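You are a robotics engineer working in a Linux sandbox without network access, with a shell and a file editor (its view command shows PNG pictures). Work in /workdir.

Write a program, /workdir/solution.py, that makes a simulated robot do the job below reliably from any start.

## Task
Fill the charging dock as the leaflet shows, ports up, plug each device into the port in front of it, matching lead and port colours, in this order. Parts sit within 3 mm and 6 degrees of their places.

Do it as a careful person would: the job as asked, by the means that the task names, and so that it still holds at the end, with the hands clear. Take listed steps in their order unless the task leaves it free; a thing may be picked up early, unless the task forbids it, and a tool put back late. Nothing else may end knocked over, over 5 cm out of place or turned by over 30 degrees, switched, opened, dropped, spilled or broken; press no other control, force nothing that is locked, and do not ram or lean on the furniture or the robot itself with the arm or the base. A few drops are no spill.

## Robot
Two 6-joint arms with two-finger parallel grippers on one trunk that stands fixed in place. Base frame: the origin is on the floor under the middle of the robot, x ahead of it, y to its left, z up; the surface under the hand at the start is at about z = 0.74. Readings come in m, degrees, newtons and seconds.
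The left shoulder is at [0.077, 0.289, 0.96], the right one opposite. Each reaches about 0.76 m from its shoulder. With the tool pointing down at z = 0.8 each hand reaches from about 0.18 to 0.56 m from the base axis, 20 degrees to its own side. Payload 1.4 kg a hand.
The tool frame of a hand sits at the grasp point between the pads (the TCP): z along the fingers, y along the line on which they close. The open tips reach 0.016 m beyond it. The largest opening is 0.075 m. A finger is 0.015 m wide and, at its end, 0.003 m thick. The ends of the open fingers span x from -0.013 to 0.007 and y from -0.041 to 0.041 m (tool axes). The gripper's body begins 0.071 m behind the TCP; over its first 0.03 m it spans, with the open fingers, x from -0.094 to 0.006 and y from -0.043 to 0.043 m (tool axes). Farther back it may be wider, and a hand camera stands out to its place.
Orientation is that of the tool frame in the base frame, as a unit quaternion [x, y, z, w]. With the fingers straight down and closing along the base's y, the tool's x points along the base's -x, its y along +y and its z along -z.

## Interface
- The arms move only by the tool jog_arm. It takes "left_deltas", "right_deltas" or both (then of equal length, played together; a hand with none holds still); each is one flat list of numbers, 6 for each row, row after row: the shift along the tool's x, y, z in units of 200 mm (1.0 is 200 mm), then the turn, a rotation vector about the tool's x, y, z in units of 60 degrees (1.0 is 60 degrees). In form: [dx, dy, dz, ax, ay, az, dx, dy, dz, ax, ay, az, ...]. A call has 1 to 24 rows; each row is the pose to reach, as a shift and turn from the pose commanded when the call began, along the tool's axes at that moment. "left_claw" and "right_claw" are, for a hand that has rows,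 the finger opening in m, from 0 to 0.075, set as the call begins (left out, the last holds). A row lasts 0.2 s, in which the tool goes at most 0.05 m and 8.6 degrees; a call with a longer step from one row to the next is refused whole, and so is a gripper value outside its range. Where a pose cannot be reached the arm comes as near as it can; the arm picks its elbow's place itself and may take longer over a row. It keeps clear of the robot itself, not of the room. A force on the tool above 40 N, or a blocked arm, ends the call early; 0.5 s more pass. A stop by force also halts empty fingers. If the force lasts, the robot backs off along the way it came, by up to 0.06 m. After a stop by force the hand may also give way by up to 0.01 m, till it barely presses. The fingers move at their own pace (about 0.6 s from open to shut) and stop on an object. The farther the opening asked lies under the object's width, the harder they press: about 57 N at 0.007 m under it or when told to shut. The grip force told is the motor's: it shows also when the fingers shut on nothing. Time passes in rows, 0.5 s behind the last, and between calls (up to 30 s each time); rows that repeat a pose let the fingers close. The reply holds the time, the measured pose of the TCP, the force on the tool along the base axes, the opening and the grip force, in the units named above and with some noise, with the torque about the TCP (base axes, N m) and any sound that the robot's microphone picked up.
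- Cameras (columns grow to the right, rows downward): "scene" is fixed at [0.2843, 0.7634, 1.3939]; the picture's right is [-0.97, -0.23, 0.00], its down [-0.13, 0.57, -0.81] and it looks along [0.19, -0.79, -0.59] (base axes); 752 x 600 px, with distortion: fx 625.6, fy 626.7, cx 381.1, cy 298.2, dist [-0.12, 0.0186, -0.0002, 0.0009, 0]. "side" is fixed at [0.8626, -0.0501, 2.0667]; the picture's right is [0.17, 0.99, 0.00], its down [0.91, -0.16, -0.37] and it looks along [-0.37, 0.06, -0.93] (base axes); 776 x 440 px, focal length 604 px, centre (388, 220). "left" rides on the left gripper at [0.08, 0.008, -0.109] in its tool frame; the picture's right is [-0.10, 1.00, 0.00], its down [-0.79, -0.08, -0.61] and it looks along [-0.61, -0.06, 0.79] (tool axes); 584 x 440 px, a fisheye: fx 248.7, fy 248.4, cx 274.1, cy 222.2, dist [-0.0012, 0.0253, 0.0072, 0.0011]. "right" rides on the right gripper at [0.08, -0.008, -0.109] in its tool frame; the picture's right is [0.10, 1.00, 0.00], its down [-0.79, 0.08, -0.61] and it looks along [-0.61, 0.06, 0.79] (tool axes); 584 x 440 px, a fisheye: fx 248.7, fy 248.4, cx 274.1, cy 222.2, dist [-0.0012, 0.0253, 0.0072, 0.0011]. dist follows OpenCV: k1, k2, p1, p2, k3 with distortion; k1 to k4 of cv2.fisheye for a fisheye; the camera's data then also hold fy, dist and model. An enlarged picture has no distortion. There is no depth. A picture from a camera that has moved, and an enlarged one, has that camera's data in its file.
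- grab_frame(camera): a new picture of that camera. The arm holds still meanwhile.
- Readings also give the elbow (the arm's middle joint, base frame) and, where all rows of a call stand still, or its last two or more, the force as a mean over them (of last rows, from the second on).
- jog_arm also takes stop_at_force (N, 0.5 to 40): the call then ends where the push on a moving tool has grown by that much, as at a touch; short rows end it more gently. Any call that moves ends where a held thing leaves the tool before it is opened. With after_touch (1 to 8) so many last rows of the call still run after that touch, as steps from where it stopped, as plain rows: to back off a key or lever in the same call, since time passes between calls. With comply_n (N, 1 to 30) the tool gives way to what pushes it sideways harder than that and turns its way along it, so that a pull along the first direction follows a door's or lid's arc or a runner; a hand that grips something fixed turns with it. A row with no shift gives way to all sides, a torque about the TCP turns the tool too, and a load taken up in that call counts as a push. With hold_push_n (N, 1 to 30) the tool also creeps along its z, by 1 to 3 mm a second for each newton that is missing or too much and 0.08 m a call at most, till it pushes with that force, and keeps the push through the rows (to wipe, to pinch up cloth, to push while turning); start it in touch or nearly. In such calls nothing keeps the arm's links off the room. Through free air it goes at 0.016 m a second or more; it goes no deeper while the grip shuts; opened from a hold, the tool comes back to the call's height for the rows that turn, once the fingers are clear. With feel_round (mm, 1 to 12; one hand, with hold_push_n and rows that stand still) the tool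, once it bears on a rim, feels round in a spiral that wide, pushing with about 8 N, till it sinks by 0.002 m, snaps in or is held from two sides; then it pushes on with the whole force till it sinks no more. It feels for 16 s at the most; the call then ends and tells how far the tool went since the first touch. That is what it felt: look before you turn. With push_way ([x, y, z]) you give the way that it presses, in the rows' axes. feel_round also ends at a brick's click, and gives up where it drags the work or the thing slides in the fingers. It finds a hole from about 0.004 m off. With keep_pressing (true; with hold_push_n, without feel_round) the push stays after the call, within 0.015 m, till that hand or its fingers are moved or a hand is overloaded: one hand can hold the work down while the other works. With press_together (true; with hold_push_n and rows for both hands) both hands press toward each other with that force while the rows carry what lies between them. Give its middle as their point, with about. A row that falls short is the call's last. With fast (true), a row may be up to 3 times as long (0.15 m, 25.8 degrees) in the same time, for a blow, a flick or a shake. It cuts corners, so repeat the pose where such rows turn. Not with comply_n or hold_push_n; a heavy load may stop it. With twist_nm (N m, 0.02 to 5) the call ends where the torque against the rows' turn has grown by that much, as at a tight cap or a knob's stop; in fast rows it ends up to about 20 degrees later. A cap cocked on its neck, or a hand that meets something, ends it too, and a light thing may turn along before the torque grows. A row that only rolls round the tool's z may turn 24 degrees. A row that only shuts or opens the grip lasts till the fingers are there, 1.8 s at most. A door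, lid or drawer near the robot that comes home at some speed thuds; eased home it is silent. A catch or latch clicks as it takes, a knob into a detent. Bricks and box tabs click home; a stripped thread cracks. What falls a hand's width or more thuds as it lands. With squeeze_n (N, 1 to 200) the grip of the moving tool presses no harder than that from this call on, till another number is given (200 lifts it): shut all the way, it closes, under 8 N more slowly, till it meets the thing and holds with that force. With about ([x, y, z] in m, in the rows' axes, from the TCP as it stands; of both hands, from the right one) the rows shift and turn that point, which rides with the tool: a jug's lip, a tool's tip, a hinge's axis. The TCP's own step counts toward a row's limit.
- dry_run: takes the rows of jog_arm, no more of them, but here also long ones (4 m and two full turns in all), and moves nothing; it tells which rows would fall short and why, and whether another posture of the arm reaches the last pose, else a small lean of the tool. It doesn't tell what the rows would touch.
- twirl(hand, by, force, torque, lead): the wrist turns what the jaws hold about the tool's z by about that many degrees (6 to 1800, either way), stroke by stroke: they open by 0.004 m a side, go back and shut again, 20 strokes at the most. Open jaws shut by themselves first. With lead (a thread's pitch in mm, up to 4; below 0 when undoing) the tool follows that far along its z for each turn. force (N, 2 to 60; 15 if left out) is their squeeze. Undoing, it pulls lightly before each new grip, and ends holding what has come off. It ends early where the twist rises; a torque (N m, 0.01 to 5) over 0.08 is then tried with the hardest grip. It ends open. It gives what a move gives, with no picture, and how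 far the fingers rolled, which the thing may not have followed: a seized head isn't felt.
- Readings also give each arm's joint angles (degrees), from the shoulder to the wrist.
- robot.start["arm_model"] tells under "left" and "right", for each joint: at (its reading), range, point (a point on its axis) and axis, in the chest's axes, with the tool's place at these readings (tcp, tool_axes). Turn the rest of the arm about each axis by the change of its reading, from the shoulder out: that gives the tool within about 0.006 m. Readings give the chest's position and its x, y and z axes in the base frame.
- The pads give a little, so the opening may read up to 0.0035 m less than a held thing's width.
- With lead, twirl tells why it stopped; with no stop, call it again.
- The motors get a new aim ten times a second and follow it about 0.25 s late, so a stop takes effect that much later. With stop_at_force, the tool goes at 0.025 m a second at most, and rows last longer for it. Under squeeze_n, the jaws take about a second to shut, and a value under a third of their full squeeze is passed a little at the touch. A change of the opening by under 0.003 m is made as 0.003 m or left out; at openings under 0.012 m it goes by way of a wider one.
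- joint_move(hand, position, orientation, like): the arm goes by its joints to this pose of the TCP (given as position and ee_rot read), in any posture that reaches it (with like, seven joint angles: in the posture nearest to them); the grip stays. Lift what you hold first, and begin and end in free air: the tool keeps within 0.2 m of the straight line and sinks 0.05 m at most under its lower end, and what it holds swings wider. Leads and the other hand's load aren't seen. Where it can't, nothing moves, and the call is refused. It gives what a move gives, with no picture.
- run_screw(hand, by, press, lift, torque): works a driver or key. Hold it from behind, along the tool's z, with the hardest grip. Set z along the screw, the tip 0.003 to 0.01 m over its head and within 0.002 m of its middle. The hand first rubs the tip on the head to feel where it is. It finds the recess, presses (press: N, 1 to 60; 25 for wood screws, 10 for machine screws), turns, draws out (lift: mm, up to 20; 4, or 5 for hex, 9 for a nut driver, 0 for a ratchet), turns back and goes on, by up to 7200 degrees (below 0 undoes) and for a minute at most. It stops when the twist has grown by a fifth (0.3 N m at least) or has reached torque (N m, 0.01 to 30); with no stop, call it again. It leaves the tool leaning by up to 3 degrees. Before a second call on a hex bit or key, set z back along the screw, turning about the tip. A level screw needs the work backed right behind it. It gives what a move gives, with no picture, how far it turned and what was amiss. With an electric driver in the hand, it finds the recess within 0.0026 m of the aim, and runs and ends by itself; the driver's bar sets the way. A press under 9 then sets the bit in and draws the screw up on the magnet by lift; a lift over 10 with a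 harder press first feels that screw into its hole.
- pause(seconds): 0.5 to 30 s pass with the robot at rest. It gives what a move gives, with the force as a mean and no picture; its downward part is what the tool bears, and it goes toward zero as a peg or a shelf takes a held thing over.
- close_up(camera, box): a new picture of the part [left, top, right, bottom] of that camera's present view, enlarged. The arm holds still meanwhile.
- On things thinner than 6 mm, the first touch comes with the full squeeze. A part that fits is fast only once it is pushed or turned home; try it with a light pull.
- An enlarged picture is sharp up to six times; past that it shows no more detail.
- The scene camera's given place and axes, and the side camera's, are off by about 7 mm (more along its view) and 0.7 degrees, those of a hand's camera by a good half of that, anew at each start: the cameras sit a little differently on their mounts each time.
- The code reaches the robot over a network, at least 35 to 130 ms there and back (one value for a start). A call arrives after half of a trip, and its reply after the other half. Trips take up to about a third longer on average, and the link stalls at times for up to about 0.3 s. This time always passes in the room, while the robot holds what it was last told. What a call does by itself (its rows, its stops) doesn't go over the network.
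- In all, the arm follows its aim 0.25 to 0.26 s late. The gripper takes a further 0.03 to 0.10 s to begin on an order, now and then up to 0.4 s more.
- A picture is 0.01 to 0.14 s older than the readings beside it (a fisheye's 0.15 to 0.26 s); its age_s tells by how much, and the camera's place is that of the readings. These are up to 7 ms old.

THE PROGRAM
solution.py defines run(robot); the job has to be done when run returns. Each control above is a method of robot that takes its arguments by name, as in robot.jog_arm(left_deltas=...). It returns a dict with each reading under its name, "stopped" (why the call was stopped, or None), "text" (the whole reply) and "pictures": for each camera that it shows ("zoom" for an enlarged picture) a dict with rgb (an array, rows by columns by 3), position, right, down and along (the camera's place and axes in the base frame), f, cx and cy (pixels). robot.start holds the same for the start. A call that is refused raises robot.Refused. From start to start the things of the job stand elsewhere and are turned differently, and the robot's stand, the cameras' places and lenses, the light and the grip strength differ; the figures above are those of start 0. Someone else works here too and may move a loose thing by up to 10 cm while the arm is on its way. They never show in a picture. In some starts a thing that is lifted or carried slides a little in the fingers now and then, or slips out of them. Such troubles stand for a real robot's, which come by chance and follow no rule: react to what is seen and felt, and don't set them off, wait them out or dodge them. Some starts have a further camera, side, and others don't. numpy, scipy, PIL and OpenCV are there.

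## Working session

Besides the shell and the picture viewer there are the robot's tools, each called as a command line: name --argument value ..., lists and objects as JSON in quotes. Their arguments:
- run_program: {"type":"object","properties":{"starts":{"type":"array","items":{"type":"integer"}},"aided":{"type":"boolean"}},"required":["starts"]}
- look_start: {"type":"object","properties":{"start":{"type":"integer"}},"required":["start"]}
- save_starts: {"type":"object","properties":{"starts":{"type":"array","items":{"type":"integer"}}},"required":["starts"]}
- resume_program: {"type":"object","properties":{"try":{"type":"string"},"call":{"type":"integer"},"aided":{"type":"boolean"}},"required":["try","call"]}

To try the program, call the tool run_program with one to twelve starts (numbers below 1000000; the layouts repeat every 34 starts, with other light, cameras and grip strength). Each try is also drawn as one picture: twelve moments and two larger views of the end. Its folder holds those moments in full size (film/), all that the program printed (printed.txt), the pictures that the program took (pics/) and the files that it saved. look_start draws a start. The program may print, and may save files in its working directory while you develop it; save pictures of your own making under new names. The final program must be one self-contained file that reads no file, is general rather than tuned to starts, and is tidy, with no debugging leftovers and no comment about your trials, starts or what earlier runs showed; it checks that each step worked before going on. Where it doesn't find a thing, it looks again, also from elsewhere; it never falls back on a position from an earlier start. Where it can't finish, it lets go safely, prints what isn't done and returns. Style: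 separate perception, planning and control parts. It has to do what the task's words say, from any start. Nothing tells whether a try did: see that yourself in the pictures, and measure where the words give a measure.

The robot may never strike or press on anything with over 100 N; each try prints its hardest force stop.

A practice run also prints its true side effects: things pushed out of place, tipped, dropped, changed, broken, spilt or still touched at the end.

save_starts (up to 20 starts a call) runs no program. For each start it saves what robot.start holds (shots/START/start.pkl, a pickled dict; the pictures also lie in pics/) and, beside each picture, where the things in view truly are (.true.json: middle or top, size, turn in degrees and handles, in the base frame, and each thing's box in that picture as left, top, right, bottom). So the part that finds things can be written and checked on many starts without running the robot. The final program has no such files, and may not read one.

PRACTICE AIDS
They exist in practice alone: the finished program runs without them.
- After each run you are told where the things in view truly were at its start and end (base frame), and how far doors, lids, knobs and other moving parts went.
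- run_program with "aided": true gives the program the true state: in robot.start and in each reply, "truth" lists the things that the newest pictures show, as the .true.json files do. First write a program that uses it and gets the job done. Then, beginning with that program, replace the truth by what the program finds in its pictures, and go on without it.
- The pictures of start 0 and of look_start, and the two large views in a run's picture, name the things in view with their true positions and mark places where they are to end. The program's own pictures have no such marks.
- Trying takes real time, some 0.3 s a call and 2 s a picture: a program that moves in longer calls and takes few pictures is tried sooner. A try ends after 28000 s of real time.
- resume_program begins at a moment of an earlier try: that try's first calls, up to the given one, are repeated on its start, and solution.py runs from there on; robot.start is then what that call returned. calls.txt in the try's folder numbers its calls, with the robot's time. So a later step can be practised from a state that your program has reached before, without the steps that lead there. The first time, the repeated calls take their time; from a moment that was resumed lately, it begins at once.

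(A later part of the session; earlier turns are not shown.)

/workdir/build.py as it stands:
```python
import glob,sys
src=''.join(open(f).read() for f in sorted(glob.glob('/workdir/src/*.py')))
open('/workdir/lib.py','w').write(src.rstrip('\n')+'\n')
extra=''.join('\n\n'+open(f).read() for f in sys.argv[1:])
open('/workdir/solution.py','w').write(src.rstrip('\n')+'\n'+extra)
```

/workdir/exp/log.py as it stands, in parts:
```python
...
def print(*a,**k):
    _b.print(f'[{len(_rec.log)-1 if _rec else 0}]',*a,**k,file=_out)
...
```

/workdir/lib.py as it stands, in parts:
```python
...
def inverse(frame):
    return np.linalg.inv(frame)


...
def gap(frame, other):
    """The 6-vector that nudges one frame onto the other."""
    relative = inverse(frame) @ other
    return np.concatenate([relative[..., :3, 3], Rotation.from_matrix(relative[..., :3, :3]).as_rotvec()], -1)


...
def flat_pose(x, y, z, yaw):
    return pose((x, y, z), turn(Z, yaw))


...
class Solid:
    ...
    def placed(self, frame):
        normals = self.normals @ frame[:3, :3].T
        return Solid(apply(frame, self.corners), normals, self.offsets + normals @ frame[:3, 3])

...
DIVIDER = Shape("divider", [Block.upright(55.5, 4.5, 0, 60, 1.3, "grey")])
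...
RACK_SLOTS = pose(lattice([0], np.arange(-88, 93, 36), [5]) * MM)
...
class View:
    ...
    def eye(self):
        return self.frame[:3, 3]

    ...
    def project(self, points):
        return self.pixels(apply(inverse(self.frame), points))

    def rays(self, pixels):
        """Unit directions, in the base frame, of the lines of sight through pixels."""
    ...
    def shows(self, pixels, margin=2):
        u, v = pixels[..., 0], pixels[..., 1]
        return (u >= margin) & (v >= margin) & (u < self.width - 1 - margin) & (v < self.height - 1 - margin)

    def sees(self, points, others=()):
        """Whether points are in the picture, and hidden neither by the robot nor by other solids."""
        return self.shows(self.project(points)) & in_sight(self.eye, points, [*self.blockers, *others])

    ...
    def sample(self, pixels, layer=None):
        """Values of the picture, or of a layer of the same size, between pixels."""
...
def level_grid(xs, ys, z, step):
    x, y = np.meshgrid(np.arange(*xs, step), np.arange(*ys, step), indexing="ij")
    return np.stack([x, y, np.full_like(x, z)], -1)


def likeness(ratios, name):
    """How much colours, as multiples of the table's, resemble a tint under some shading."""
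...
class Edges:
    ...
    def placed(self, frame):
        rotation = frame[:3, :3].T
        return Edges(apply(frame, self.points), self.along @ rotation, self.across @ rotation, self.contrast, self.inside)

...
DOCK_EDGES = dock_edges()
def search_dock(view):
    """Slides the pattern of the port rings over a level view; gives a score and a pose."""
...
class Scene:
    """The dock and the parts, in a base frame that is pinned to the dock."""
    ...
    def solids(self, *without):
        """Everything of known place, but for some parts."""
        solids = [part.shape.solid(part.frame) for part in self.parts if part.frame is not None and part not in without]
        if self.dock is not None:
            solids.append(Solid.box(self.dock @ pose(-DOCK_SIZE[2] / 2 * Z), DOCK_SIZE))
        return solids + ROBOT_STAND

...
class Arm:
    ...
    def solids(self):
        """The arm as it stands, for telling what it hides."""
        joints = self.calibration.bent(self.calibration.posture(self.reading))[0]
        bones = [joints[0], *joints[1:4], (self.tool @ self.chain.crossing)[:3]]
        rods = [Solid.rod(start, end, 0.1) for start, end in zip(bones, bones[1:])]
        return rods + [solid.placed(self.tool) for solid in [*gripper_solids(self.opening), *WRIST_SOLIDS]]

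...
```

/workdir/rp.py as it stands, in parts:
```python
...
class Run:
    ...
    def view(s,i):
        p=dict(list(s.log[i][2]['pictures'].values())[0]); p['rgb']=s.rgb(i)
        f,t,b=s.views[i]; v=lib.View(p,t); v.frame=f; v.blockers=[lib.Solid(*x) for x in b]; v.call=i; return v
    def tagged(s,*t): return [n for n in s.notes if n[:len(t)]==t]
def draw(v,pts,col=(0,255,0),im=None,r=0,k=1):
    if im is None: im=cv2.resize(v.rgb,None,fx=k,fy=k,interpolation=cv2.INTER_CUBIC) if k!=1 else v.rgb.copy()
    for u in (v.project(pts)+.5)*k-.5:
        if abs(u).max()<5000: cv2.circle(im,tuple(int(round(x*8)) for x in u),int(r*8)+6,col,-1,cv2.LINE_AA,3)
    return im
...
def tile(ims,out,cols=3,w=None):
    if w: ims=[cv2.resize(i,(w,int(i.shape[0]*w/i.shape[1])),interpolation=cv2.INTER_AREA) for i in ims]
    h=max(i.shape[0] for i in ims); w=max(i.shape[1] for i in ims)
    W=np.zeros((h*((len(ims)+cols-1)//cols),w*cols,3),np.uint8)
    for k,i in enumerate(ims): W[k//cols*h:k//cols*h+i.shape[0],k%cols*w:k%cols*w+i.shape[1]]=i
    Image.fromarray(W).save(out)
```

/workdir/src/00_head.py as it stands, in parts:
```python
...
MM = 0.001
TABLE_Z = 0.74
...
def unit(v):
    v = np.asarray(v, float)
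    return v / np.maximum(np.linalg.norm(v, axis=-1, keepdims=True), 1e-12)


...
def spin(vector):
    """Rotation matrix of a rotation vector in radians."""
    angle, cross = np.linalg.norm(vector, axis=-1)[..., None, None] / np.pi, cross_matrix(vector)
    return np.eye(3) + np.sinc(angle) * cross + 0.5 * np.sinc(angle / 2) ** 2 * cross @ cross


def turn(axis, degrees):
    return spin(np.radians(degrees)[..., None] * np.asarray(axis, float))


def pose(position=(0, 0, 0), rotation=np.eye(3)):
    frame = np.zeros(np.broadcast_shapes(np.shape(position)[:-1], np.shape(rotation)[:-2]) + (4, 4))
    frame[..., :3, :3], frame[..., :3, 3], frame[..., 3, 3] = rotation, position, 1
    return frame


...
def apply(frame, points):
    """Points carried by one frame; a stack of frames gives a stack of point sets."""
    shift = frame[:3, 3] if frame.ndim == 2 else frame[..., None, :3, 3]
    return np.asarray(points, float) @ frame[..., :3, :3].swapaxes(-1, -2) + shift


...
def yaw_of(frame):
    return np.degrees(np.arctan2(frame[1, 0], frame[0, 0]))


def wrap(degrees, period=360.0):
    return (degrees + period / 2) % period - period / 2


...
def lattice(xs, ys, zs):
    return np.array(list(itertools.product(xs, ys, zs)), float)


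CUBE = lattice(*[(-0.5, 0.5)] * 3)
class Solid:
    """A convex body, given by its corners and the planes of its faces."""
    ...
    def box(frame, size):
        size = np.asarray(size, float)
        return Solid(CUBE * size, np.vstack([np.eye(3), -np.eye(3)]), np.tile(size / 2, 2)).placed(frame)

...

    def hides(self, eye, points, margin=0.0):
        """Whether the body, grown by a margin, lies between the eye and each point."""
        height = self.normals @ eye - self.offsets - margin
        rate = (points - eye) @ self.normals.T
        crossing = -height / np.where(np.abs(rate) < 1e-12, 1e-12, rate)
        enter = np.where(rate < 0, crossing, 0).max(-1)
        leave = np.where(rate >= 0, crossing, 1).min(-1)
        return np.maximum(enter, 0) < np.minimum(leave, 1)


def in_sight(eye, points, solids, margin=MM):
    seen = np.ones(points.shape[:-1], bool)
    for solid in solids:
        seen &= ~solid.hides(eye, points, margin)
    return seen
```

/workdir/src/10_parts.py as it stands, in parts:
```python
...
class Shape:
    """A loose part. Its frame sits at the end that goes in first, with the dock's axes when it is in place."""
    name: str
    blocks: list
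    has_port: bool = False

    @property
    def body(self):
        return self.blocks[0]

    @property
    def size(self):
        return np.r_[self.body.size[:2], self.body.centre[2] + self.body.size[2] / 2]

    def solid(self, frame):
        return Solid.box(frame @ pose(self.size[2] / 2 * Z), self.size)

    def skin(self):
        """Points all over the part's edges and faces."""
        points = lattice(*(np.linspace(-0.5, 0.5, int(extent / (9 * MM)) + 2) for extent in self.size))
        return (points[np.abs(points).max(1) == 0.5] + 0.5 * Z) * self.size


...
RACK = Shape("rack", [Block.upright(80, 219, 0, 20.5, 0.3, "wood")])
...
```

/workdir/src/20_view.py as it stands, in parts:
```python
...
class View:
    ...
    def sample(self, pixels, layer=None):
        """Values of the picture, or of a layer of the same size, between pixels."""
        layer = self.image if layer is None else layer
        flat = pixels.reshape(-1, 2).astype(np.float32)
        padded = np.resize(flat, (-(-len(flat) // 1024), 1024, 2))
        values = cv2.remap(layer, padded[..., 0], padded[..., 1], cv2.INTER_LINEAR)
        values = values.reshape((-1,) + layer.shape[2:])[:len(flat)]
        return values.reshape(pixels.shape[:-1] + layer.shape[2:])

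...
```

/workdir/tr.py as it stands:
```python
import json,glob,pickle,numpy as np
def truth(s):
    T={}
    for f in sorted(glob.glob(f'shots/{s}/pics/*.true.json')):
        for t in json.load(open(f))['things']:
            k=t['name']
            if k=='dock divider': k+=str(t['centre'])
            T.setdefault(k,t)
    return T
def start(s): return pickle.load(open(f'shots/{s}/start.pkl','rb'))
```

View /workdir/pics/a.png

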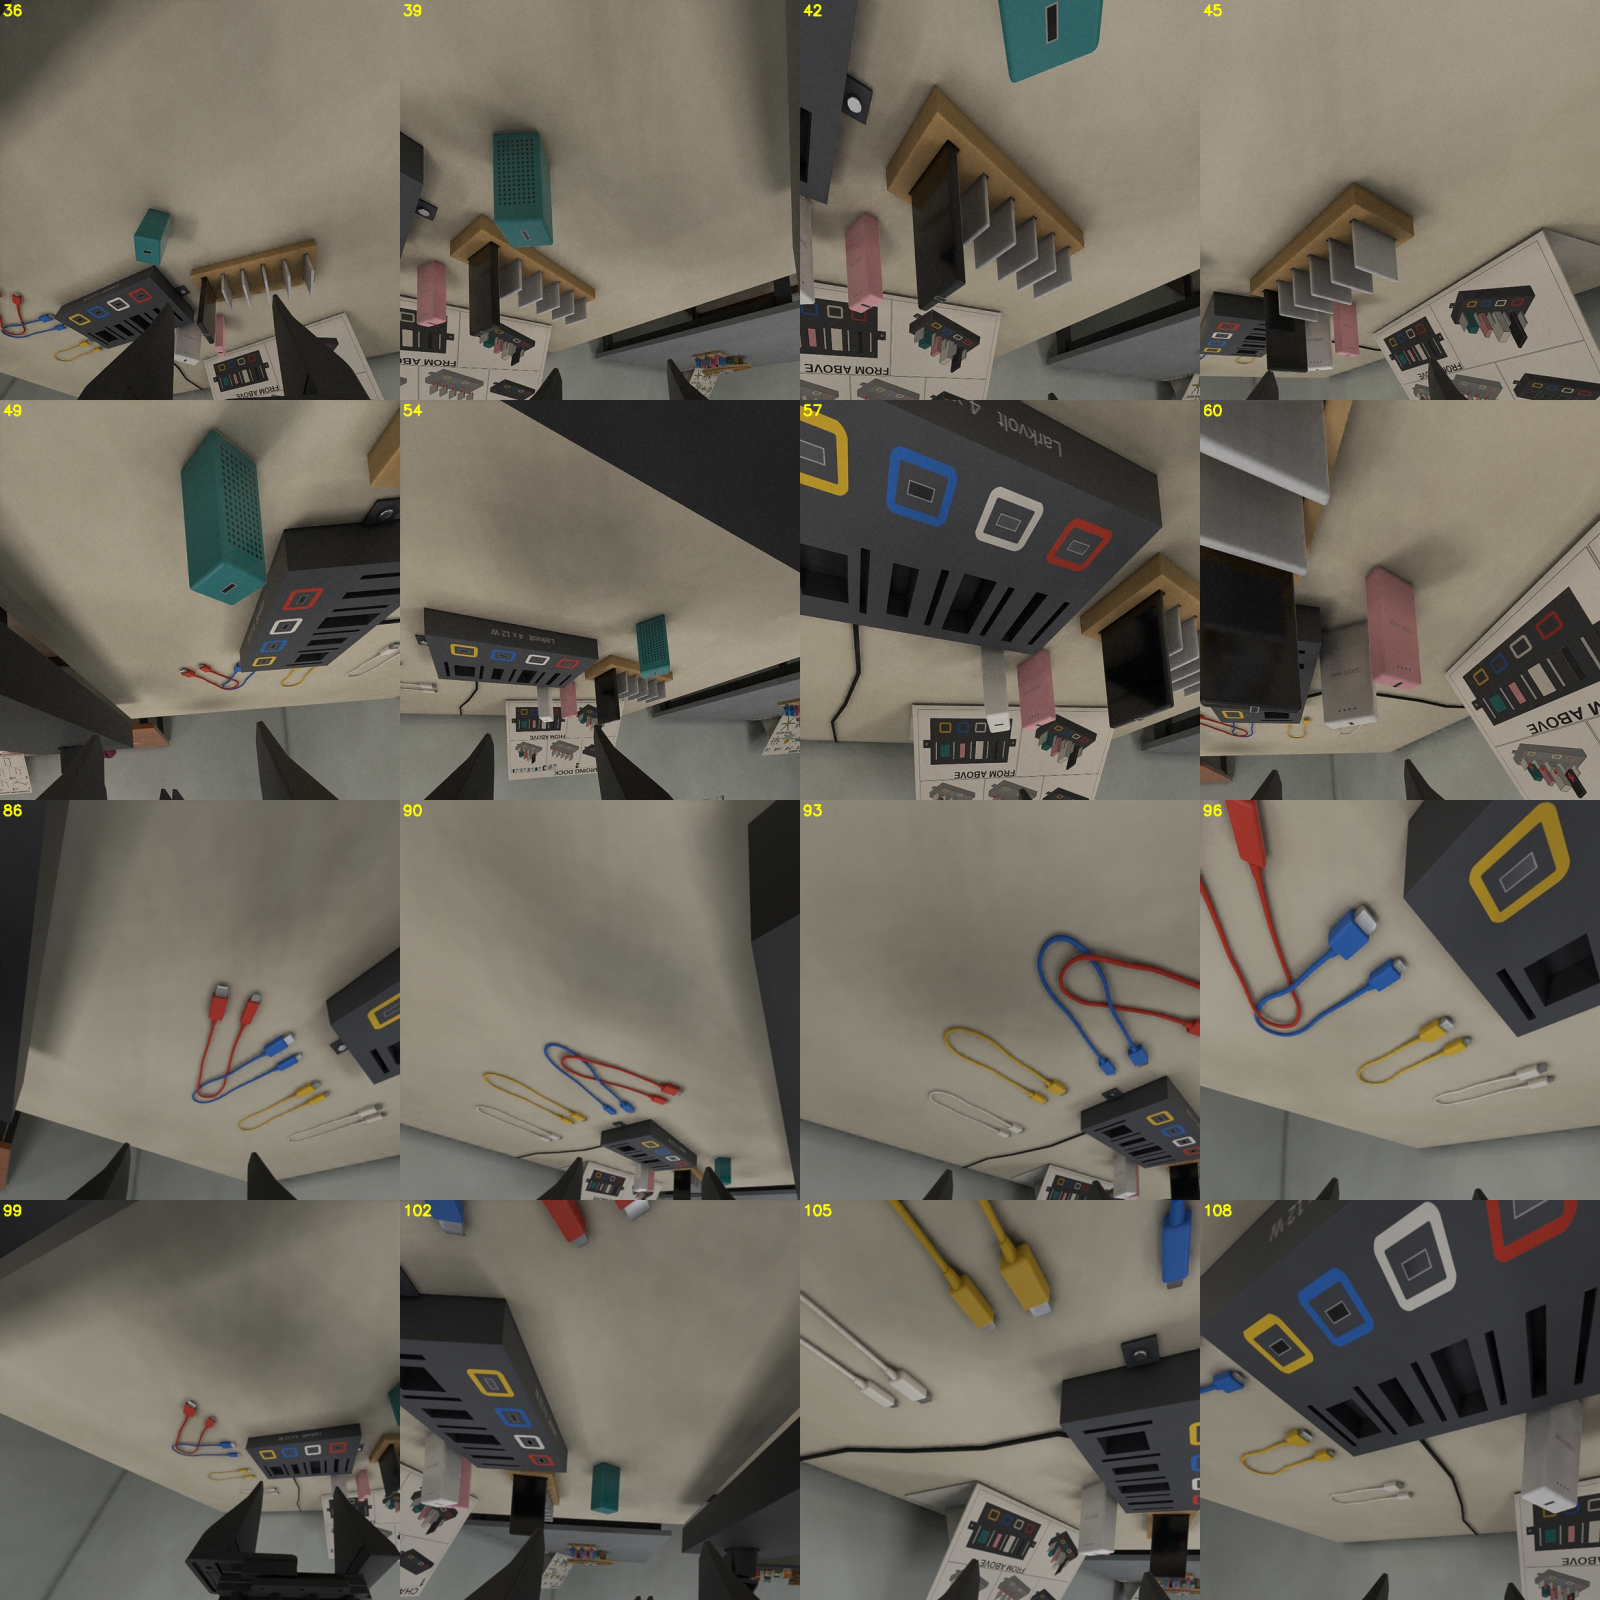

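```bash
cd /workdir && python3 -c "
from rp import *
from lib import *
import re
ims=[]
for s in (13,26):
    r=Run(f'009_start{s}'); dock=r.tagged('dock')[0][1]
    for l in open(r.d+'/out.txt'):
        m=re.match(r'\[(\d+)\] sight (\S+)',l)
        if m and float(m[2])<.5:
            v=r.view(int(m[1])); sc,F=search_dock(v); print(l.strip(),sc,gap(dock,F)*U)
            ims.append(draw(v,DOCK_EDGES.placed(F).points,(255,0,255),draw(v,DOCK_EDGES.placed(dock).points)))
tile(ims,'pics/a.png',3,450)
r=Run('009_start10')
for n in r.tagged('zoom'): print(n[2],r.log[n[2]][1]['box'],round(r.log[n[2]][2]['pictures']['zoom']['f']),end='; ')
"
```

```text
[19] sight 0.4 [ -0.55 -11.51  10.24  -0.27  -1.7    0.2 ] 2.406390188036296 [ -1.77 -32.62   0.     0.     0.    -0.56]
[21] sight 0.27 [  1.79 -18.51  13.22   4.23  -0.81   2.52] 2.154344547501927 [  6.27 -28.7    0.     0.     0.     2.44]
[23] sight 0.17 [ 11.38 -39.74   2.95  -0.98  -0.07   4.67] 1.968818199851568 [ 12.15 -40.75   0.     0.     0.     5.44]
[19] sight 0.34 [-11.95  -8.53   8.47  -0.17   2.59   0.73] 2.319926303909745 [-15.52 -25.46   0.     0.     0.     0.38]
[21] sight 0.32 [-10.18 -10.61   8.03   0.67   1.06   0.93] 2.3897365962730923 [-13.55 -21.45   0.     0.     0.     0.38]
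[65] sight 0.25 [-12.91  -4.91  -4.12   0.16  -0.14   4.17] 2.0848491259973305 [-13.61 -11.45   0.     0.     0.     3.38]
36 [90, 42, 424, 207] 297; 39 [117, 0, 409, 158] 318; 42 [158, 0, 402, 150] 398; 45 [177, 29, 410, 184] 454; 49 [157, 62, 404, 180] 461; 54 [143, 38, 467, 155] 302; 57 [174, 9, 417, 152] 408; 60 [169, 15, 434, 172] 371; 86 [141, 0, 417, 198] 342; 90 [115, 0, 385, 185] 347; 93 [140, 0, 385, 184] 396; 96 [145, 0, 396, 158] 385; 99 [73, 2, 395, 178] 204; 102 [138, 54, 385, 173] 452; 105 [129, 36, 358, 171] 466; 108 [110, 0, 385, 148] 338; 
```

View /workdir/pics/a.png

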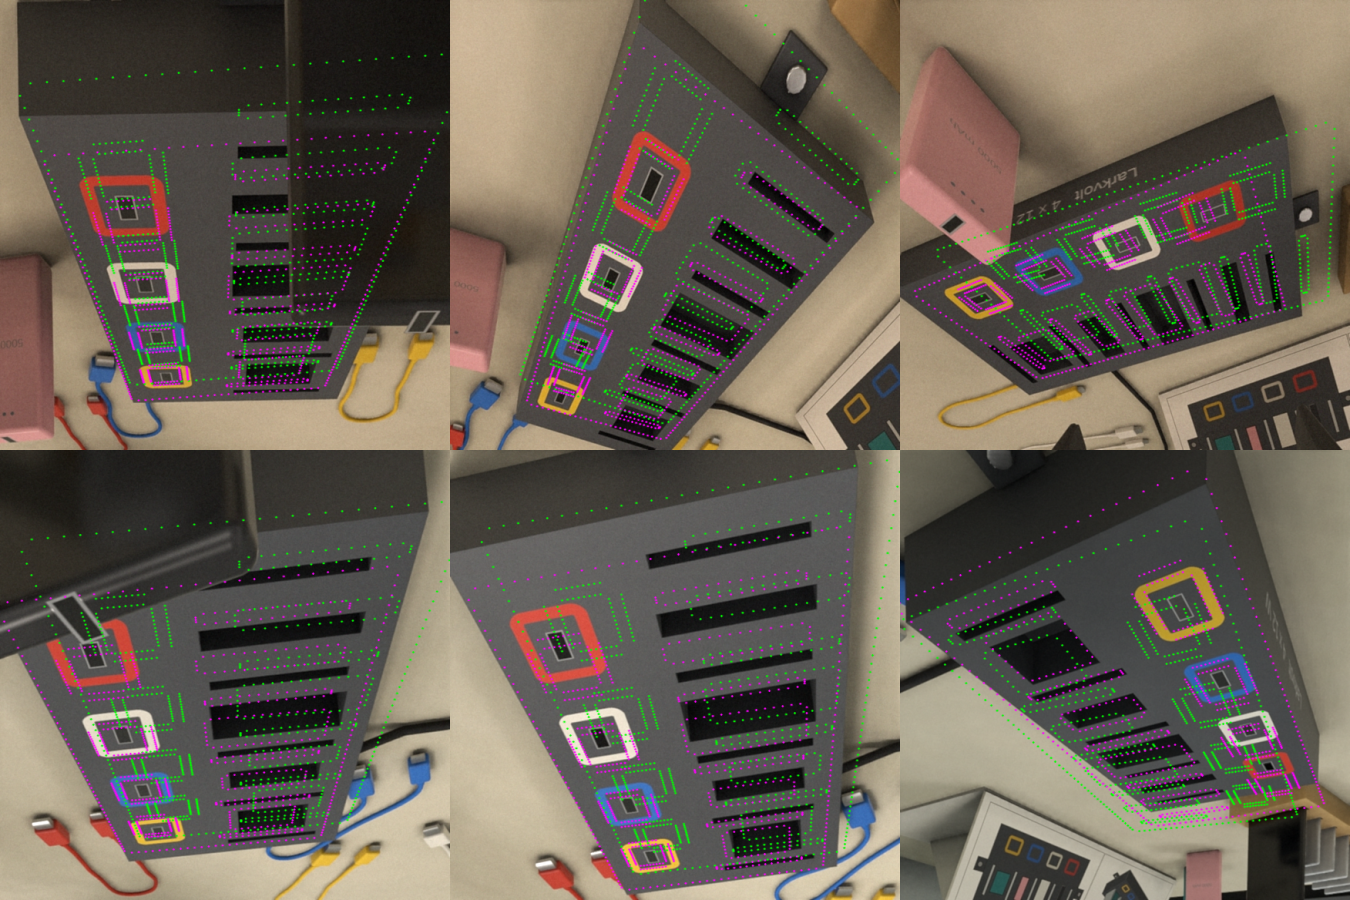

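```bash
cd /workdir && python3 -c "
from rp import *
from lib import *
ims=[]
for s,calls in ((10,(57,105)),(3,None),(5,None),(14,None)):
    r=Run(f'009_start{s}')
    if calls is None: calls=[r.tagged('fixedzoom','side')[0][2],r.tagged('fixedzoom','scene')[1][2]]
    for c in calls:
        v=r.view(c); im=cv2.GaussianBlur(v.image,(0,0),1.0)/v.table; lg=np.log(np.maximum(im,.02))
        h=np.clip((lg[...,2]-lg[...,0]+.1)/.35,0,1); ims+= [v.rgb,(np.dstack([h]*3)*255).astype(np.uint8)]
tile(ims,'pics/a.png',4,400)
"
```

```text
(no output)
```

View /workdir/pics/a.png

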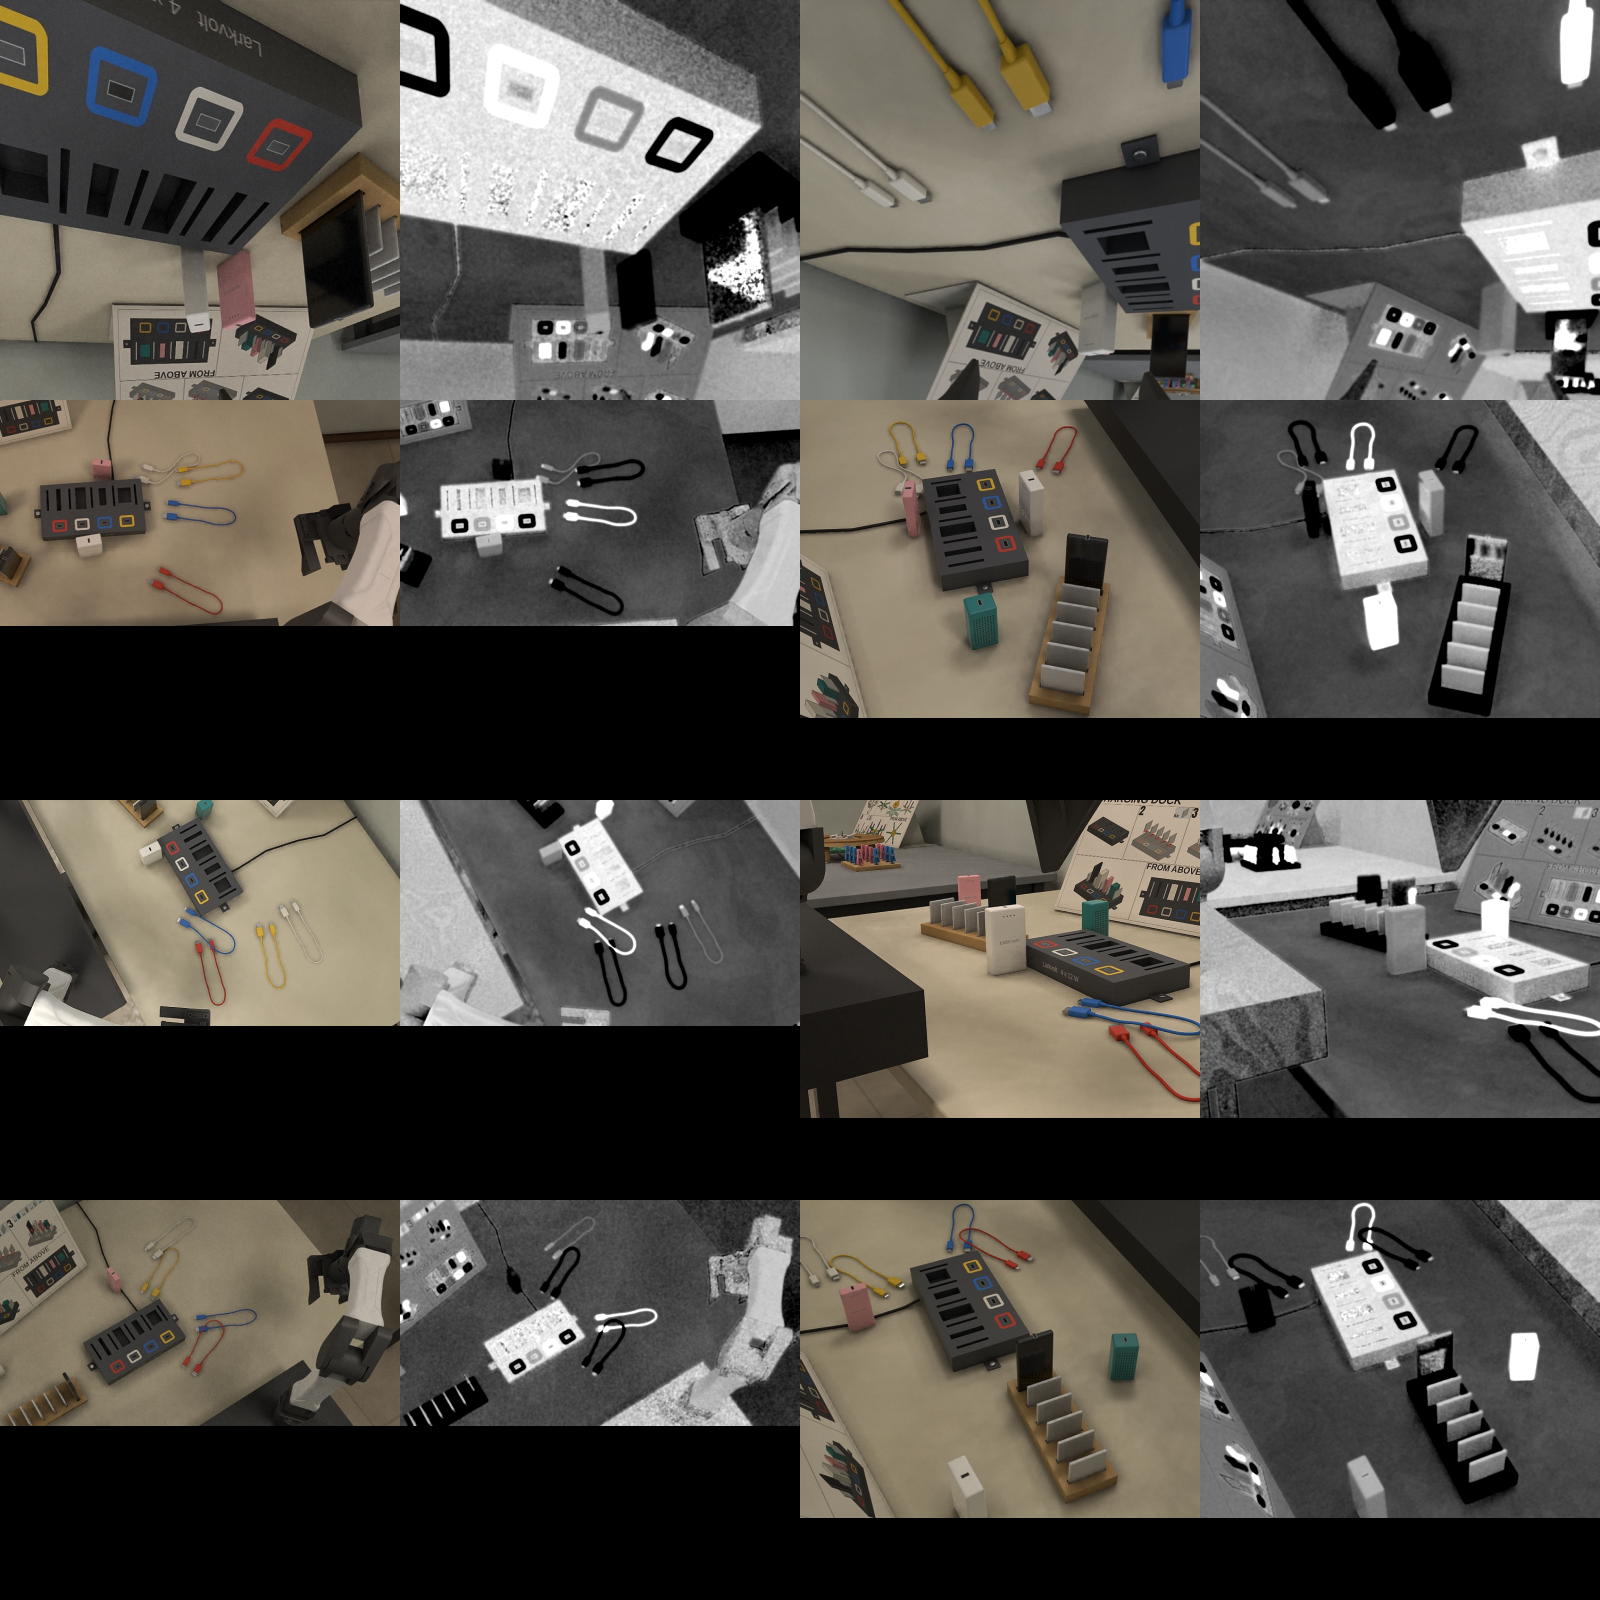

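```bash
cd /workdir && python3 - <<'EOF'
p='src/00_head.py'; s=open(p).read()
old=s[s.index('    def hides(self, eye, points'):s.index('def in_sight')]
new='''    def entry(self, eye, points, margin=0.0):
        """At what share of the way from the eye to each point the body, grown by a margin, begins."""
        height = self.normals @ eye - self.offsets - margin
        rate = (points - eye) @ self.normals.T
        crossing = -height / np.where(np.abs(rate) < 1e-12, 1e-12, rate)
        enter = np.maximum(np.where(rate < 0, crossing, 0).max(-1), 0)
        return np.where(enter < np.where(rate >= 0, crossing, np.inf).min(-1), enter, np.inf)


'''
s=s.replace(old,new).replace("seen &= ~solid.hides(eye, points, margin)","seen &= solid.entry(eye, points, margin) >= 1")
open(p,'w').write(s)
EOF
cat > src/34_search.py <<'EOF'


# ======================================================================
# Perception: searching for a part by its colour and silhouette
# ======================================================================

STANDING = np.eye(3)[None]
LYING = np.array([turn(X, 90), turn(Y, 90)])


class Evidence:
    """How much each pixel of a view looks like a tint, and how far the sight is free there.

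    `solids` stand in the way; `alike` are known things of the same tint, which tell nothing new.
    """
    COARSE = 4

    def __init__(self, view, tint, solids, alike=()):
        self.view = view
        ratios = cv2.GaussianBlur(view.image, (0, 0), 0.6) / view.table
        own = likeness(ratios, tint)
        self.layer = (own / (own + likeness(ratios, "table") + 0.12)).astype(np.float32)
        columns, rows = np.meshgrid(np.arange(0, view.width + self.COARSE, self.COARSE),
                                    np.arange(0, view.height + self.COARSE, self.COARSE))
        ahead = view.eye + view.rays(np.stack([columns, rows], -1))
        depth = np.min([solid.entry(view.eye, ahead) for solid in [*view.blockers, *solids]], 0, initial=9.0)
        for solid in alike:
            depth[solid.entry(view.eye, ahead, MM) <= depth + 3 * MM] = 0
        self.depth = ndimage.minimum_filter(depth.reshape(rows.shape), 2).astype(np.float32)

    def read(self, points, layer=None):
        """The layer's values at points, and whether they are in sight."""
        pixels = self.view.project(points)
        free = self.view.sample(pixels / self.COARSE, self.depth) + 4 * MM
        seen = self.view.shows(pixels) & (np.linalg.norm(points - self.view.eye, axis=-1) < free)
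        return self.view.sample(pixels, self.layer if layer is None else layer), seen

    def girth(self, points):
        """The radius of the largest ball around each point that would show the tint all over."""
        inside = cv2.distanceTransform((self.layer > 0.45).astype(np.uint8), cv2.DIST_L2, 3)
        radius, seen = self.read(points, inside)
        return radius * np.linalg.norm(points - self.view.eye, axis=-1) / self.view.focal[0], seen


def agreement(shape, frames, evidence, margin):
    """How well the views bear out a part at each of a stack of poses, from below 0 up to 1."""
    block, axes = shape.body, frames[:, :3, :3].swapaxes(1, 2)
    centres, half = apply(frames, block.centre[None]), block.size / 2 - 0.3 * block.rounding
    core = apply(frames, block.centre + np.vstack([CUBE * (0.5, 0.3, 0.7), [(0, 0, 0)]]) * block.size)
    spots = apply(frames, shape.marks[:, :3])
    stations = np.array([-0.75, -0.25, 0.25, 0.75])[:, None] * (axes * half[:, None])[:, :, None, None]
    total, weight = np.zeros(len(frames)), np.full(len(frames), 0.25)
    for witness in evidence:
        sight = centres - witness.view.eye
        distance = np.linalg.norm(sight, axis=-1)
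        across = np.cross(axes, unit(sight))
        lengths = np.linalg.norm(across, axis=-1) * np.sqrt(half)
        lengths = (lengths / lengths.sum(1, keepdims=True) / 8)[:, :, None, None]
        across = unit(across)
        corners = (np.sign(across @ axes.swapaxes(1, 2)) * (1 - np.eye(3)) * half) @ axes
        sides = np.array([-1, 1])[:, None, None]
        rim = centres[:, None, None] + stations + sides * corners[:, :, None, None]
        step = np.maximum(margin, 1.3 * distance / witness.view.focal[0])[..., None, None, None]
        step = step * sides * across[:, :, None, None]
        (inner, inner_seen), (outer, outer_seen) = witness.read(rim - step), witness.read(rim + step)
        seen = lengths * (inner_seen & outer_seen)
        filled, core_seen = witness.read(core)
        marked, marks_seen = witness.read(spots)
        total += 0.7 * np.sum(seen * (inner - outer), axis=(1, 2, 3)) + 0.3 * np.mean(core_seen * (2 * filled - 1), 1)
        total -= np.sum(marks_seen * np.abs(marked - shape.marks[:, 3]), 1) * 0.05
        weight += 0.7 * seen.sum(axis=(1, 2, 3)) + 0.3 * core_seen.mean(1)
    return total / weight


def blobs(shape, evidence, low, high, count):
    """Points in a box where the views agree on a lump of the part's colour and thickness."""
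    thickness = shape.body.size.min()
    step = np.clip(thickness / 2, 3.5 * MM, 8 * MM)
    grid = np.stack(np.meshgrid(*(np.arange(a, b, step) for a, b in zip(low, high)), indexing="ij"), -1)
    votes, voters = np.zeros(grid.shape[:3]), np.full(grid.shape[:3], 0.7)
    for witness in evidence:
        radius, seen = witness.girth(grid)
        votes += seen * (np.minimum(radius / (0.38 * thickness), 1) ** 2 - 0.3 * (radius == 0))
        voters += seen
    votes = ndimage.gaussian_filter(votes / voters, 0.8)
    peaks = (votes == ndimage.maximum_filter(votes, int(shape.body.size[2] / step * 0.6) | 1)) & (votes > 0.1)
    return grid[peaks][np.argsort(-votes[peaks])[:count]]


def evolve(shape, frames, evidence, freedom, random):
    """Breeds poses toward the best agreement. `freedom` tells which of the base's six axes may change."""
    size = shape.body.size
    for share in (1.0, 0.7, 0.5, 0.35, 0.25, 0.17, 0.1, 0.06):
        margin = np.clip(share * 0.12 * size.max(), 0.05 * size.max(), 0.45 * size.min())
        scores = agreement(shape, frames, evidence, margin)
        best = np.argsort(-scores)[:max(4, int(24 * share))]
        parents = frames[np.resize(best, 160)]
        steps = random.normal(size=(160, 6)) * freedom * share * np.r_[[0.2 * size.max()] * 3, [0.45] * 3]
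        steps *= random.random((160, 6)) < 0.6
        steps[:len(best)] = 0
        middles = apply(parents, shape.body.centre[None])[:, 0] + steps[:, :3]
        frames = pose(middles, spin(steps[:, 3:]) @ parents[:, :3, :3]) @ pose(-shape.body.centre)
    return float(scores[best[0]]), frames[0]


def resting(shape, stance, middles, yaws, level=TABLE_Z):
    """Poses of a part that rests on a level in a stance, with its middle above given points."""
    height = np.abs(stance[2]) @ shape.body.size / 2
    middles = np.asarray(middles) * (1, 1, 0) + (level + height) * Z
    return pose(middles, turn(Z, yaws) @ stance) @ pose(-shape.body.centre)


def search(shape, evidence, low, high, stances, tumbling=False, count=4):
    """Likely poses of a part in a box, each with its agreement and the stance it rests in, the best first."""
    random, found = np.random.default_rng(0), []
    for blob in blobs(shape, evidence, low, high, count):
        scatter = blob + random.normal(size=(500, 3)) * 0.15 * shape.body.size.max()
        for stance in stances:
            if blob[2] < TABLE_Z + np.abs(stance[2]) @ shape.body.size + 12 * MM:
                frames = resting(shape, stance, scatter, random.uniform(0, 360, 500))
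                found.append((*evolve(shape, frames, evidence, np.array([1, 1, 0, 0, 0, 1]), random), True))
        for _ in range(2 * tumbling):
            frames = pose(scatter, Rotation.random(500, random_state=random).as_matrix()) @ pose(-shape.body.centre)
            score, frame = evolve(shape, frames, evidence, np.ones(6), random)
            found.append((score - 0.03, frame, False))
    return sorted(found, key=lambda entry: -entry[0])
EOF
python3 - <<'EOF'
p='/workdir/src/10_parts.py'; s=open(p).read()
s=s.replace('''    def solid(self, frame):
        return Solid.box(frame @ pose(self.size[2] / 2 * Z), self.size)
''','''    @property
    def is_plug(self):
        return len(self.blocks) > 1

    @property
    def marks(self):
        """Points that tell a plug's ends apart, each with 1 where the lead's colour shows and 0 where not."""
        if not self.is_plug:
            return np.zeros((0, 4))
        behind = [(0, 0, self.size[2] + z * MM, 1) for z in (2.5, 6, 9.5)]
        return np.array(behind + [(0, 0, z * MM, 0) for z in (-4, -2, 3)])

    def solid(self, frame):
        return Solid.box(frame @ pose(self.size[2] / 2 * Z), self.size)
''')
open(p,'w').write(s)
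EOF
python3 build.py; cat > an12.py <<'EOF'
from rp import *
from lib import *
from tr import truth
import time,sys
stats={}
for s in (3,5,10,13,14,26):
    r=Run(f'009_start{s}'); S=Scene(); S.dock=r.tagged('dock')[0][1]; T=truth(s)
    V=[r.view(n[2]) for n in r.tagged('glance')]+[r.view(n[2]) for n in r.tagged('fixed','scene')]
    for part in (S.devices[3],S.devices[2],S.devices[1],S.rack):
        sh=part.shape; t0=time.time()
        E=[Evidence(v,sh.body.tint,S.solids()) for v in V]
        f=search(sh,E,(.17,-.45,TABLE_Z+.006),(.75,.6,TABLE_Z+sh.size[2]),STANDING)
        sc,F,_=f[0]; part.frame=F
        t=T.get(sh.name)
        print(s,sh.name,[round(x[0],2) for x in f],(F[:2,3]-t['centre'][:2])*1000 if t else F[:2,3],round(wrap(yaw_of(F)-t['yaw']-90,180),1) if t else round(wrap(yaw_of(F)-T['small phone']['yaw']-90,180),1),round(time.time()-t0,1))
        for v in V:
            P=apply(F,sh.skin()*.8+(0,0,.1*sh.size[2])) if sh is not RACK else apply(F,lattice((-.035,.035),np.linspace(-.1,.1,10),[.02])); P=P[v.sees(P,S.solids(part))]
            if len(P): stats.setdefault(sh.body.tint,[]).append(v.sample(v.project(P))/v.table)
for k,x in stats.items():
    l=np.log(np.vstack(x)); m=np.median(l,0); d=l-m; sh=d.mean(1); print(k,np.exp(m),np.percentile(sh,(5,25,75,95)),np.percentile(np.linalg.norm(d-sh[:,None],axis=1),(50,80,90)))
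EOF
python3 an12.py
```

```text
Traceback (most recent call last):
  File "/workdir/an12.py", line 12, in <module>
    f=search(sh,E,(.17,-.45,TABLE_Z+.006),(.75,.6,TABLE_Z+sh.size[2]),STANDING)
  File "/workdir/lib.py", line 752, in search
    found.append((*evolve(shape, frames, evidence, np.array([1, 1, 0, 0, 0, 1]), random), True))
                   ~~~~~~^^^^^^^^^^^^^^^^^^^^^^^^^^^^^^^^^^^^^^^^^^^^^^^^^^^^^^^^^^^^^^^
  File "/workdir/lib.py", line 726, in evolve
    scores = agreement(shape, frames, evidence, margin)
  File "/workdir/lib.py", line 699, in agreement
    marked, marks_seen = witness.read(spots)
                         ~~~~~~~~~~~~^^^^^^^
  File "/workdir/lib.py", line 665, in read
    free = self.view.sample(pixels / self.COARSE, self.depth) + 4 * MM
           ~~~~~~~~~~~~~~~~^^^^^^^^^^^^^^^^^^^^^^^^^^^^^^^^^^
  File "/workdir/lib.py", line 376, in sample
    values = cv2.remap(layer, padded[..., 0], padded[..., 1], cv2.INTER_LINEAR)
cv2.error: OpenCV(4.12.0) /io/opencv/modules/imgproc/src/imgwarp.cpp:1703: error: (-215:Assertion failed) !_map1.empty() in function 'remap'
```

```bash
cd /workdir && sed -i 's|padded = np.resize(flat, (-(-len(flat) // 1024), 1024, 2))|padded = np.resize(flat, (len(flat) // 256 + 1, 256, 2))|' src/20_view.py && python3 build.py && python3 an12.py
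```

```text
3 speaker [0.61, 0.04, -0.05, -0.09] [0.5  0.18] 34.0 2.3
3 slim battery pack [0.61, -0.01, -0.04, -0.07] [ 4.15 -4.63] -3.0 2.2
3 big battery pack [0.12, 0.08, 0.04, 0.02] [-220.3   679.31] 61.4 2.3
3 rack [0.03, 0.03, 0.03, 0.03] [0.35 0.16] -82.7 2.2
5 speaker [0.1, 0.1, 0.09, 0.07] [0.38 0.66] -88.6 2.2
5 slim battery pack [0.45, -0.11, -0.12, -0.12] [-3.79  9.18] -3.1 2.2
5 big battery pack [0.15, 0.15, 0.14, 0.12] [368.65 818.05] -55.3 2.2
5 rack [0.14, 0.14, 0.14, 0.14] [0.45 0.12] 0.5 2.0
10 speaker [0.67, -0.01, -0.02, -0.03] [0.35 0.18] -33.8 2.1
10 slim battery pack [0.49, 0.49, 0.33, 0.0] [ -0.07 -13.13] -1.0 2.2
10 big battery pack [0.18, 0.18, 0.14, -0.03] [-434.32  548.94] 52.9 2.2
10 rack [0.15, 0.15, 0.15, 0.14] [0.49 0.28] -0.2 2.0
13 speaker [0.64, 0.64, 0.06, 0.03] [0.27 0.07] -17.8 2.1
13 slim battery pack [0.61, -0.02, -0.05, -0.05] [ 9.34 -2.07] -1.6 2.2
13 big battery pack [0.19, 0.17, 0.1, 0.09] [-268.63  388.25] 43.3 2.2
13 rack [0.26, 0.26, 0.26, 0.26] [0.51 0.18] -0.2 2.1
14 speaker [0.66, 0.11, 0.09, -0.02] [0.29 0.15] -25.4 2.1
14 slim battery pack [0.59, -0.01] [-2.83  4.17] 0.7 1.6
14 big battery pack [0.27, 0.09, 0.07, 0.04] [-3.59  5.02] 1.6 2.2
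14 rack [0.2, 0.19, 0.19, 0.19] [0.43 0.22] -0.0 2.1
26 speaker [0.09, 0.09, 0.09, 0.03] [0.72 0.68] 27.5 2.2
26 slim battery pack [0.53, -0.04, -0.07, -0.12] [13.   -8.67] 0.6 2.2
26 big battery pack [0.15, 0.12, 0.1, 0.1] [  5.86 843.97] 32.3 2.3
26 rack [0.19, 0.19, 0.19, 0.19] [0.44 0.16] 0.1 2.1
teal [0.25 0.45 0.48] [-0.43 -0.19  0.36  0.6 ] [0.14 0.41 0.42]
pink [0.75 0.56 0.62] [-0.6  -0.12  0.11  0.3 ] [0.03 0.05 0.1 ]
white [0.65 0.69 0.76] [-0.26 -0.09  0.14  0.31] [0.03 0.06 0.07]
wood [0.6  0.53 0.43] [-2.08 -0.24  0.19  0.54] [0.16 0.29 0.31]
```

```bash
cd /workdir && cat >> rp.py <<'EOF'
def true_scene(seed,dock,off):
    from tr import truth
    from lib import Scene,flat_pose,inverse,RACK_SLOTS,resting,LYING,turn,Y
    S=Scene(); S.dock=dock; T=truth(seed)
    def fr(t): return flat_pose(t['centre'][0]+off[0],t['centre'][1]+off[1],t['foot_top_z'][0],t['yaw']+90)
    for p,n in zip(S.devices,('small phone','big battery pack','slim battery pack','pocket speaker')):
        if n in T: p.frame=fr(T[n])
    S.rack.frame=S.devices[0].frame@inverse(RACK_SLOTS[0])
    for p,F in zip(S.dividers,RACK_SLOTS[1:]): p.frame=S.rack.frame@F
    for p in S.wide_plugs+S.narrow_plugs:
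        t=T.get(p.shape.name)
        if t: p.frame=resting(p.shape,LYING[1],np.array(t['centre'])+(*off,0),t['yaw']-90)@lib.pose((0,0,p.shape.body.centre[2]-p.shape.size[2]/2))
    return S
OFF={3:(.004,-.0046),5:(-.0038,.009),10:(0,-.013),13:(.009,-.002),14:(-.003,.0045),26:(.013,-.0087)}
EOF
cat > an13.py <<'EOF'
from rp import *
from lib import *
stats={}; tb=[]
for s in (3,5,10,13,14,26):
    r=Run(f'009_start{s}'); S=true_scene(s,r.tagged('dock')[0][1],OFF[s])
    V=[r.view(n[2]) for n in r.tagged('zoom')]+[r.view(n[2]) for n in r.tagged('fixedzoom')]
    for v in V:
        g=level_grid((.2,.7),(-.5,.5),TABLE_Z,.01).reshape(-1,3); g=g[v.sees(g,S.solids())]
        if len(g)>50:
            l=np.log(v.sample(v.project(g))/v.table); m=np.median(l,0); tb.append((s,r.log[v.call][1]['camera'],m.mean(),m[2]-m[0],m[1]-(m[0]+m[2])/2)); stats.setdefault('table',[]).append(np.exp(l))
    for part in S.parts:
        if part.frame is None: continue
        sh=part.shape; F=part.frame
        for v in V:
            P=apply(F,sh.body.centre+lattice(*[(-.2,0,.2)]*3)*sh.body.size) if sh is not RACK else apply(F,lattice((-.035,.035),np.linspace(-.1,.1,10),[.02]))
            if sh is DIVIDER: P=apply(F,lattice((-.015,0,.015),[0],(.04,.05)))
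            P=P[v.sees(P,S.solids(part,S.rack) if sh is RACK else S.solids(part))]
            if len(P): stats.setdefault(sh.body.tint+('plug' if sh.is_plug else ''),[]).append(v.sample(v.project(P))/v.table)
for k,x in stats.items():
    l=np.log(np.maximum(np.vstack(x),.02)); m=np.median(l-l.mean(1,keepdims=True),0)+np.median(l.mean(1)); d=l-m; sh=d.mean(1); print(k,np.exp(m),np.percentile(sh,(5,25,75,95)),np.percentile(np.linalg.norm(d-sh[:,None],axis=1),(50,80,90)))
for s in (3,5,10,13,14,26):
    for c in ('left','right','scene','side'):
        a=np.array([t[2:] for t in tb if t[:2]==(s,c)]); print(s,c,np.round(a.mean(0)*100),np.round(a.std(0)*100,1),end=' | ')
    print()
EOF
python3 an13.py
```

```text
table [0.95 0.95 0.94] [-0.39 -0.1   0.09  0.21] [0.01 0.02 0.03]
wood [0.8  0.67 0.52] [-0.29 -0.09  0.11  0.25] [0.03 0.05 0.06]
grey [0.57 0.58 0.62] [-0.38 -0.15  0.22  0.62] [0.02 0.05 0.07]
black [0.2  0.2  0.19] [-1.7  -0.44  0.37  0.79] [0.07 0.21 0.34]
white [0.89 0.91 0.96] [-0.35 -0.11  0.11  0.4 ] [0.01 0.03 0.05]
pink [0.82 0.61 0.68] [-0.48 -0.11  0.13  0.35] [0.02 0.04 0.05]
teal [0.23 0.47 0.51] [-0.34 -0.16  0.2   0.48] [0.08 0.16 0.23]
redplug [0.94 0.36 0.33] [-0.33 -0.12  0.13  0.34] [0.07 0.15 0.3 ]
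whiteplug [0.99 1.   1.05] [-0.37 -0.14  0.13  0.27] [0.02 0.04 0.05]
3 left [-6. -1.  0.] [3.9 0.5 0.1] | 3 right [-20.  -2.   1.] [3.  0.4 0.1] | 3 scene [-6. -1.  0.] [2.3 0.4 0.3] | 3 side [-2. -0. -0.] [1.6 0.4 0.1] | 
5 left [8. 0. 0.] [3.  0.5 0.3] | 5 right [ 4.  0. -0.] [4.9 0.6 0.1] | 5 scene [ 7.  1. -0.] [2.3 0.4 0.1] | 5 side [11.  2. -1.] [1.9 0.3 0.1] | 
10 left [-13.  -2.   1.] [3.7 0.4 0.1] | 10 right [-8. -1.  1.] [3.9 0.4 0.1] | 10 scene [-1. -1.  0.] [4.2 0.5 0.2] | 10 side [ 5.  0. -0.] [0.7 0.2 0.1] | 
13 left [-8. -1.  1.] [6.7 0.4 0.2] | 13 right [-9. -1.  0.] [5.  0.3 0.2] | 13 scene [-9. -2.  1.] [2.6 0.2 0.3] | 13 side [-5. -0.  0.] [0.1 0.3 0. ] | 
14 left [-15.  -2.  -0.] [4.9 0.5 0.1] | 14 right [-7. -1. -0.] [6.  0.4 0.1] | 14 scene [-11.  -1.  -0.] [4.7 0.2 0.2] | 14 side [-4. -0.  0.] [0.5 0.3 0. ] | 
26 left [-3. -0.  0.] [5.8 0.5 0.2] | 26 right [14.  1. -0.] [4.2 0.4 0.2] | 26 scene [ 9.  1. -1.] [3.5 0.6 0.2] | 26 side [15.  2. -1.] [0.2 0.1 0.1] | 
```

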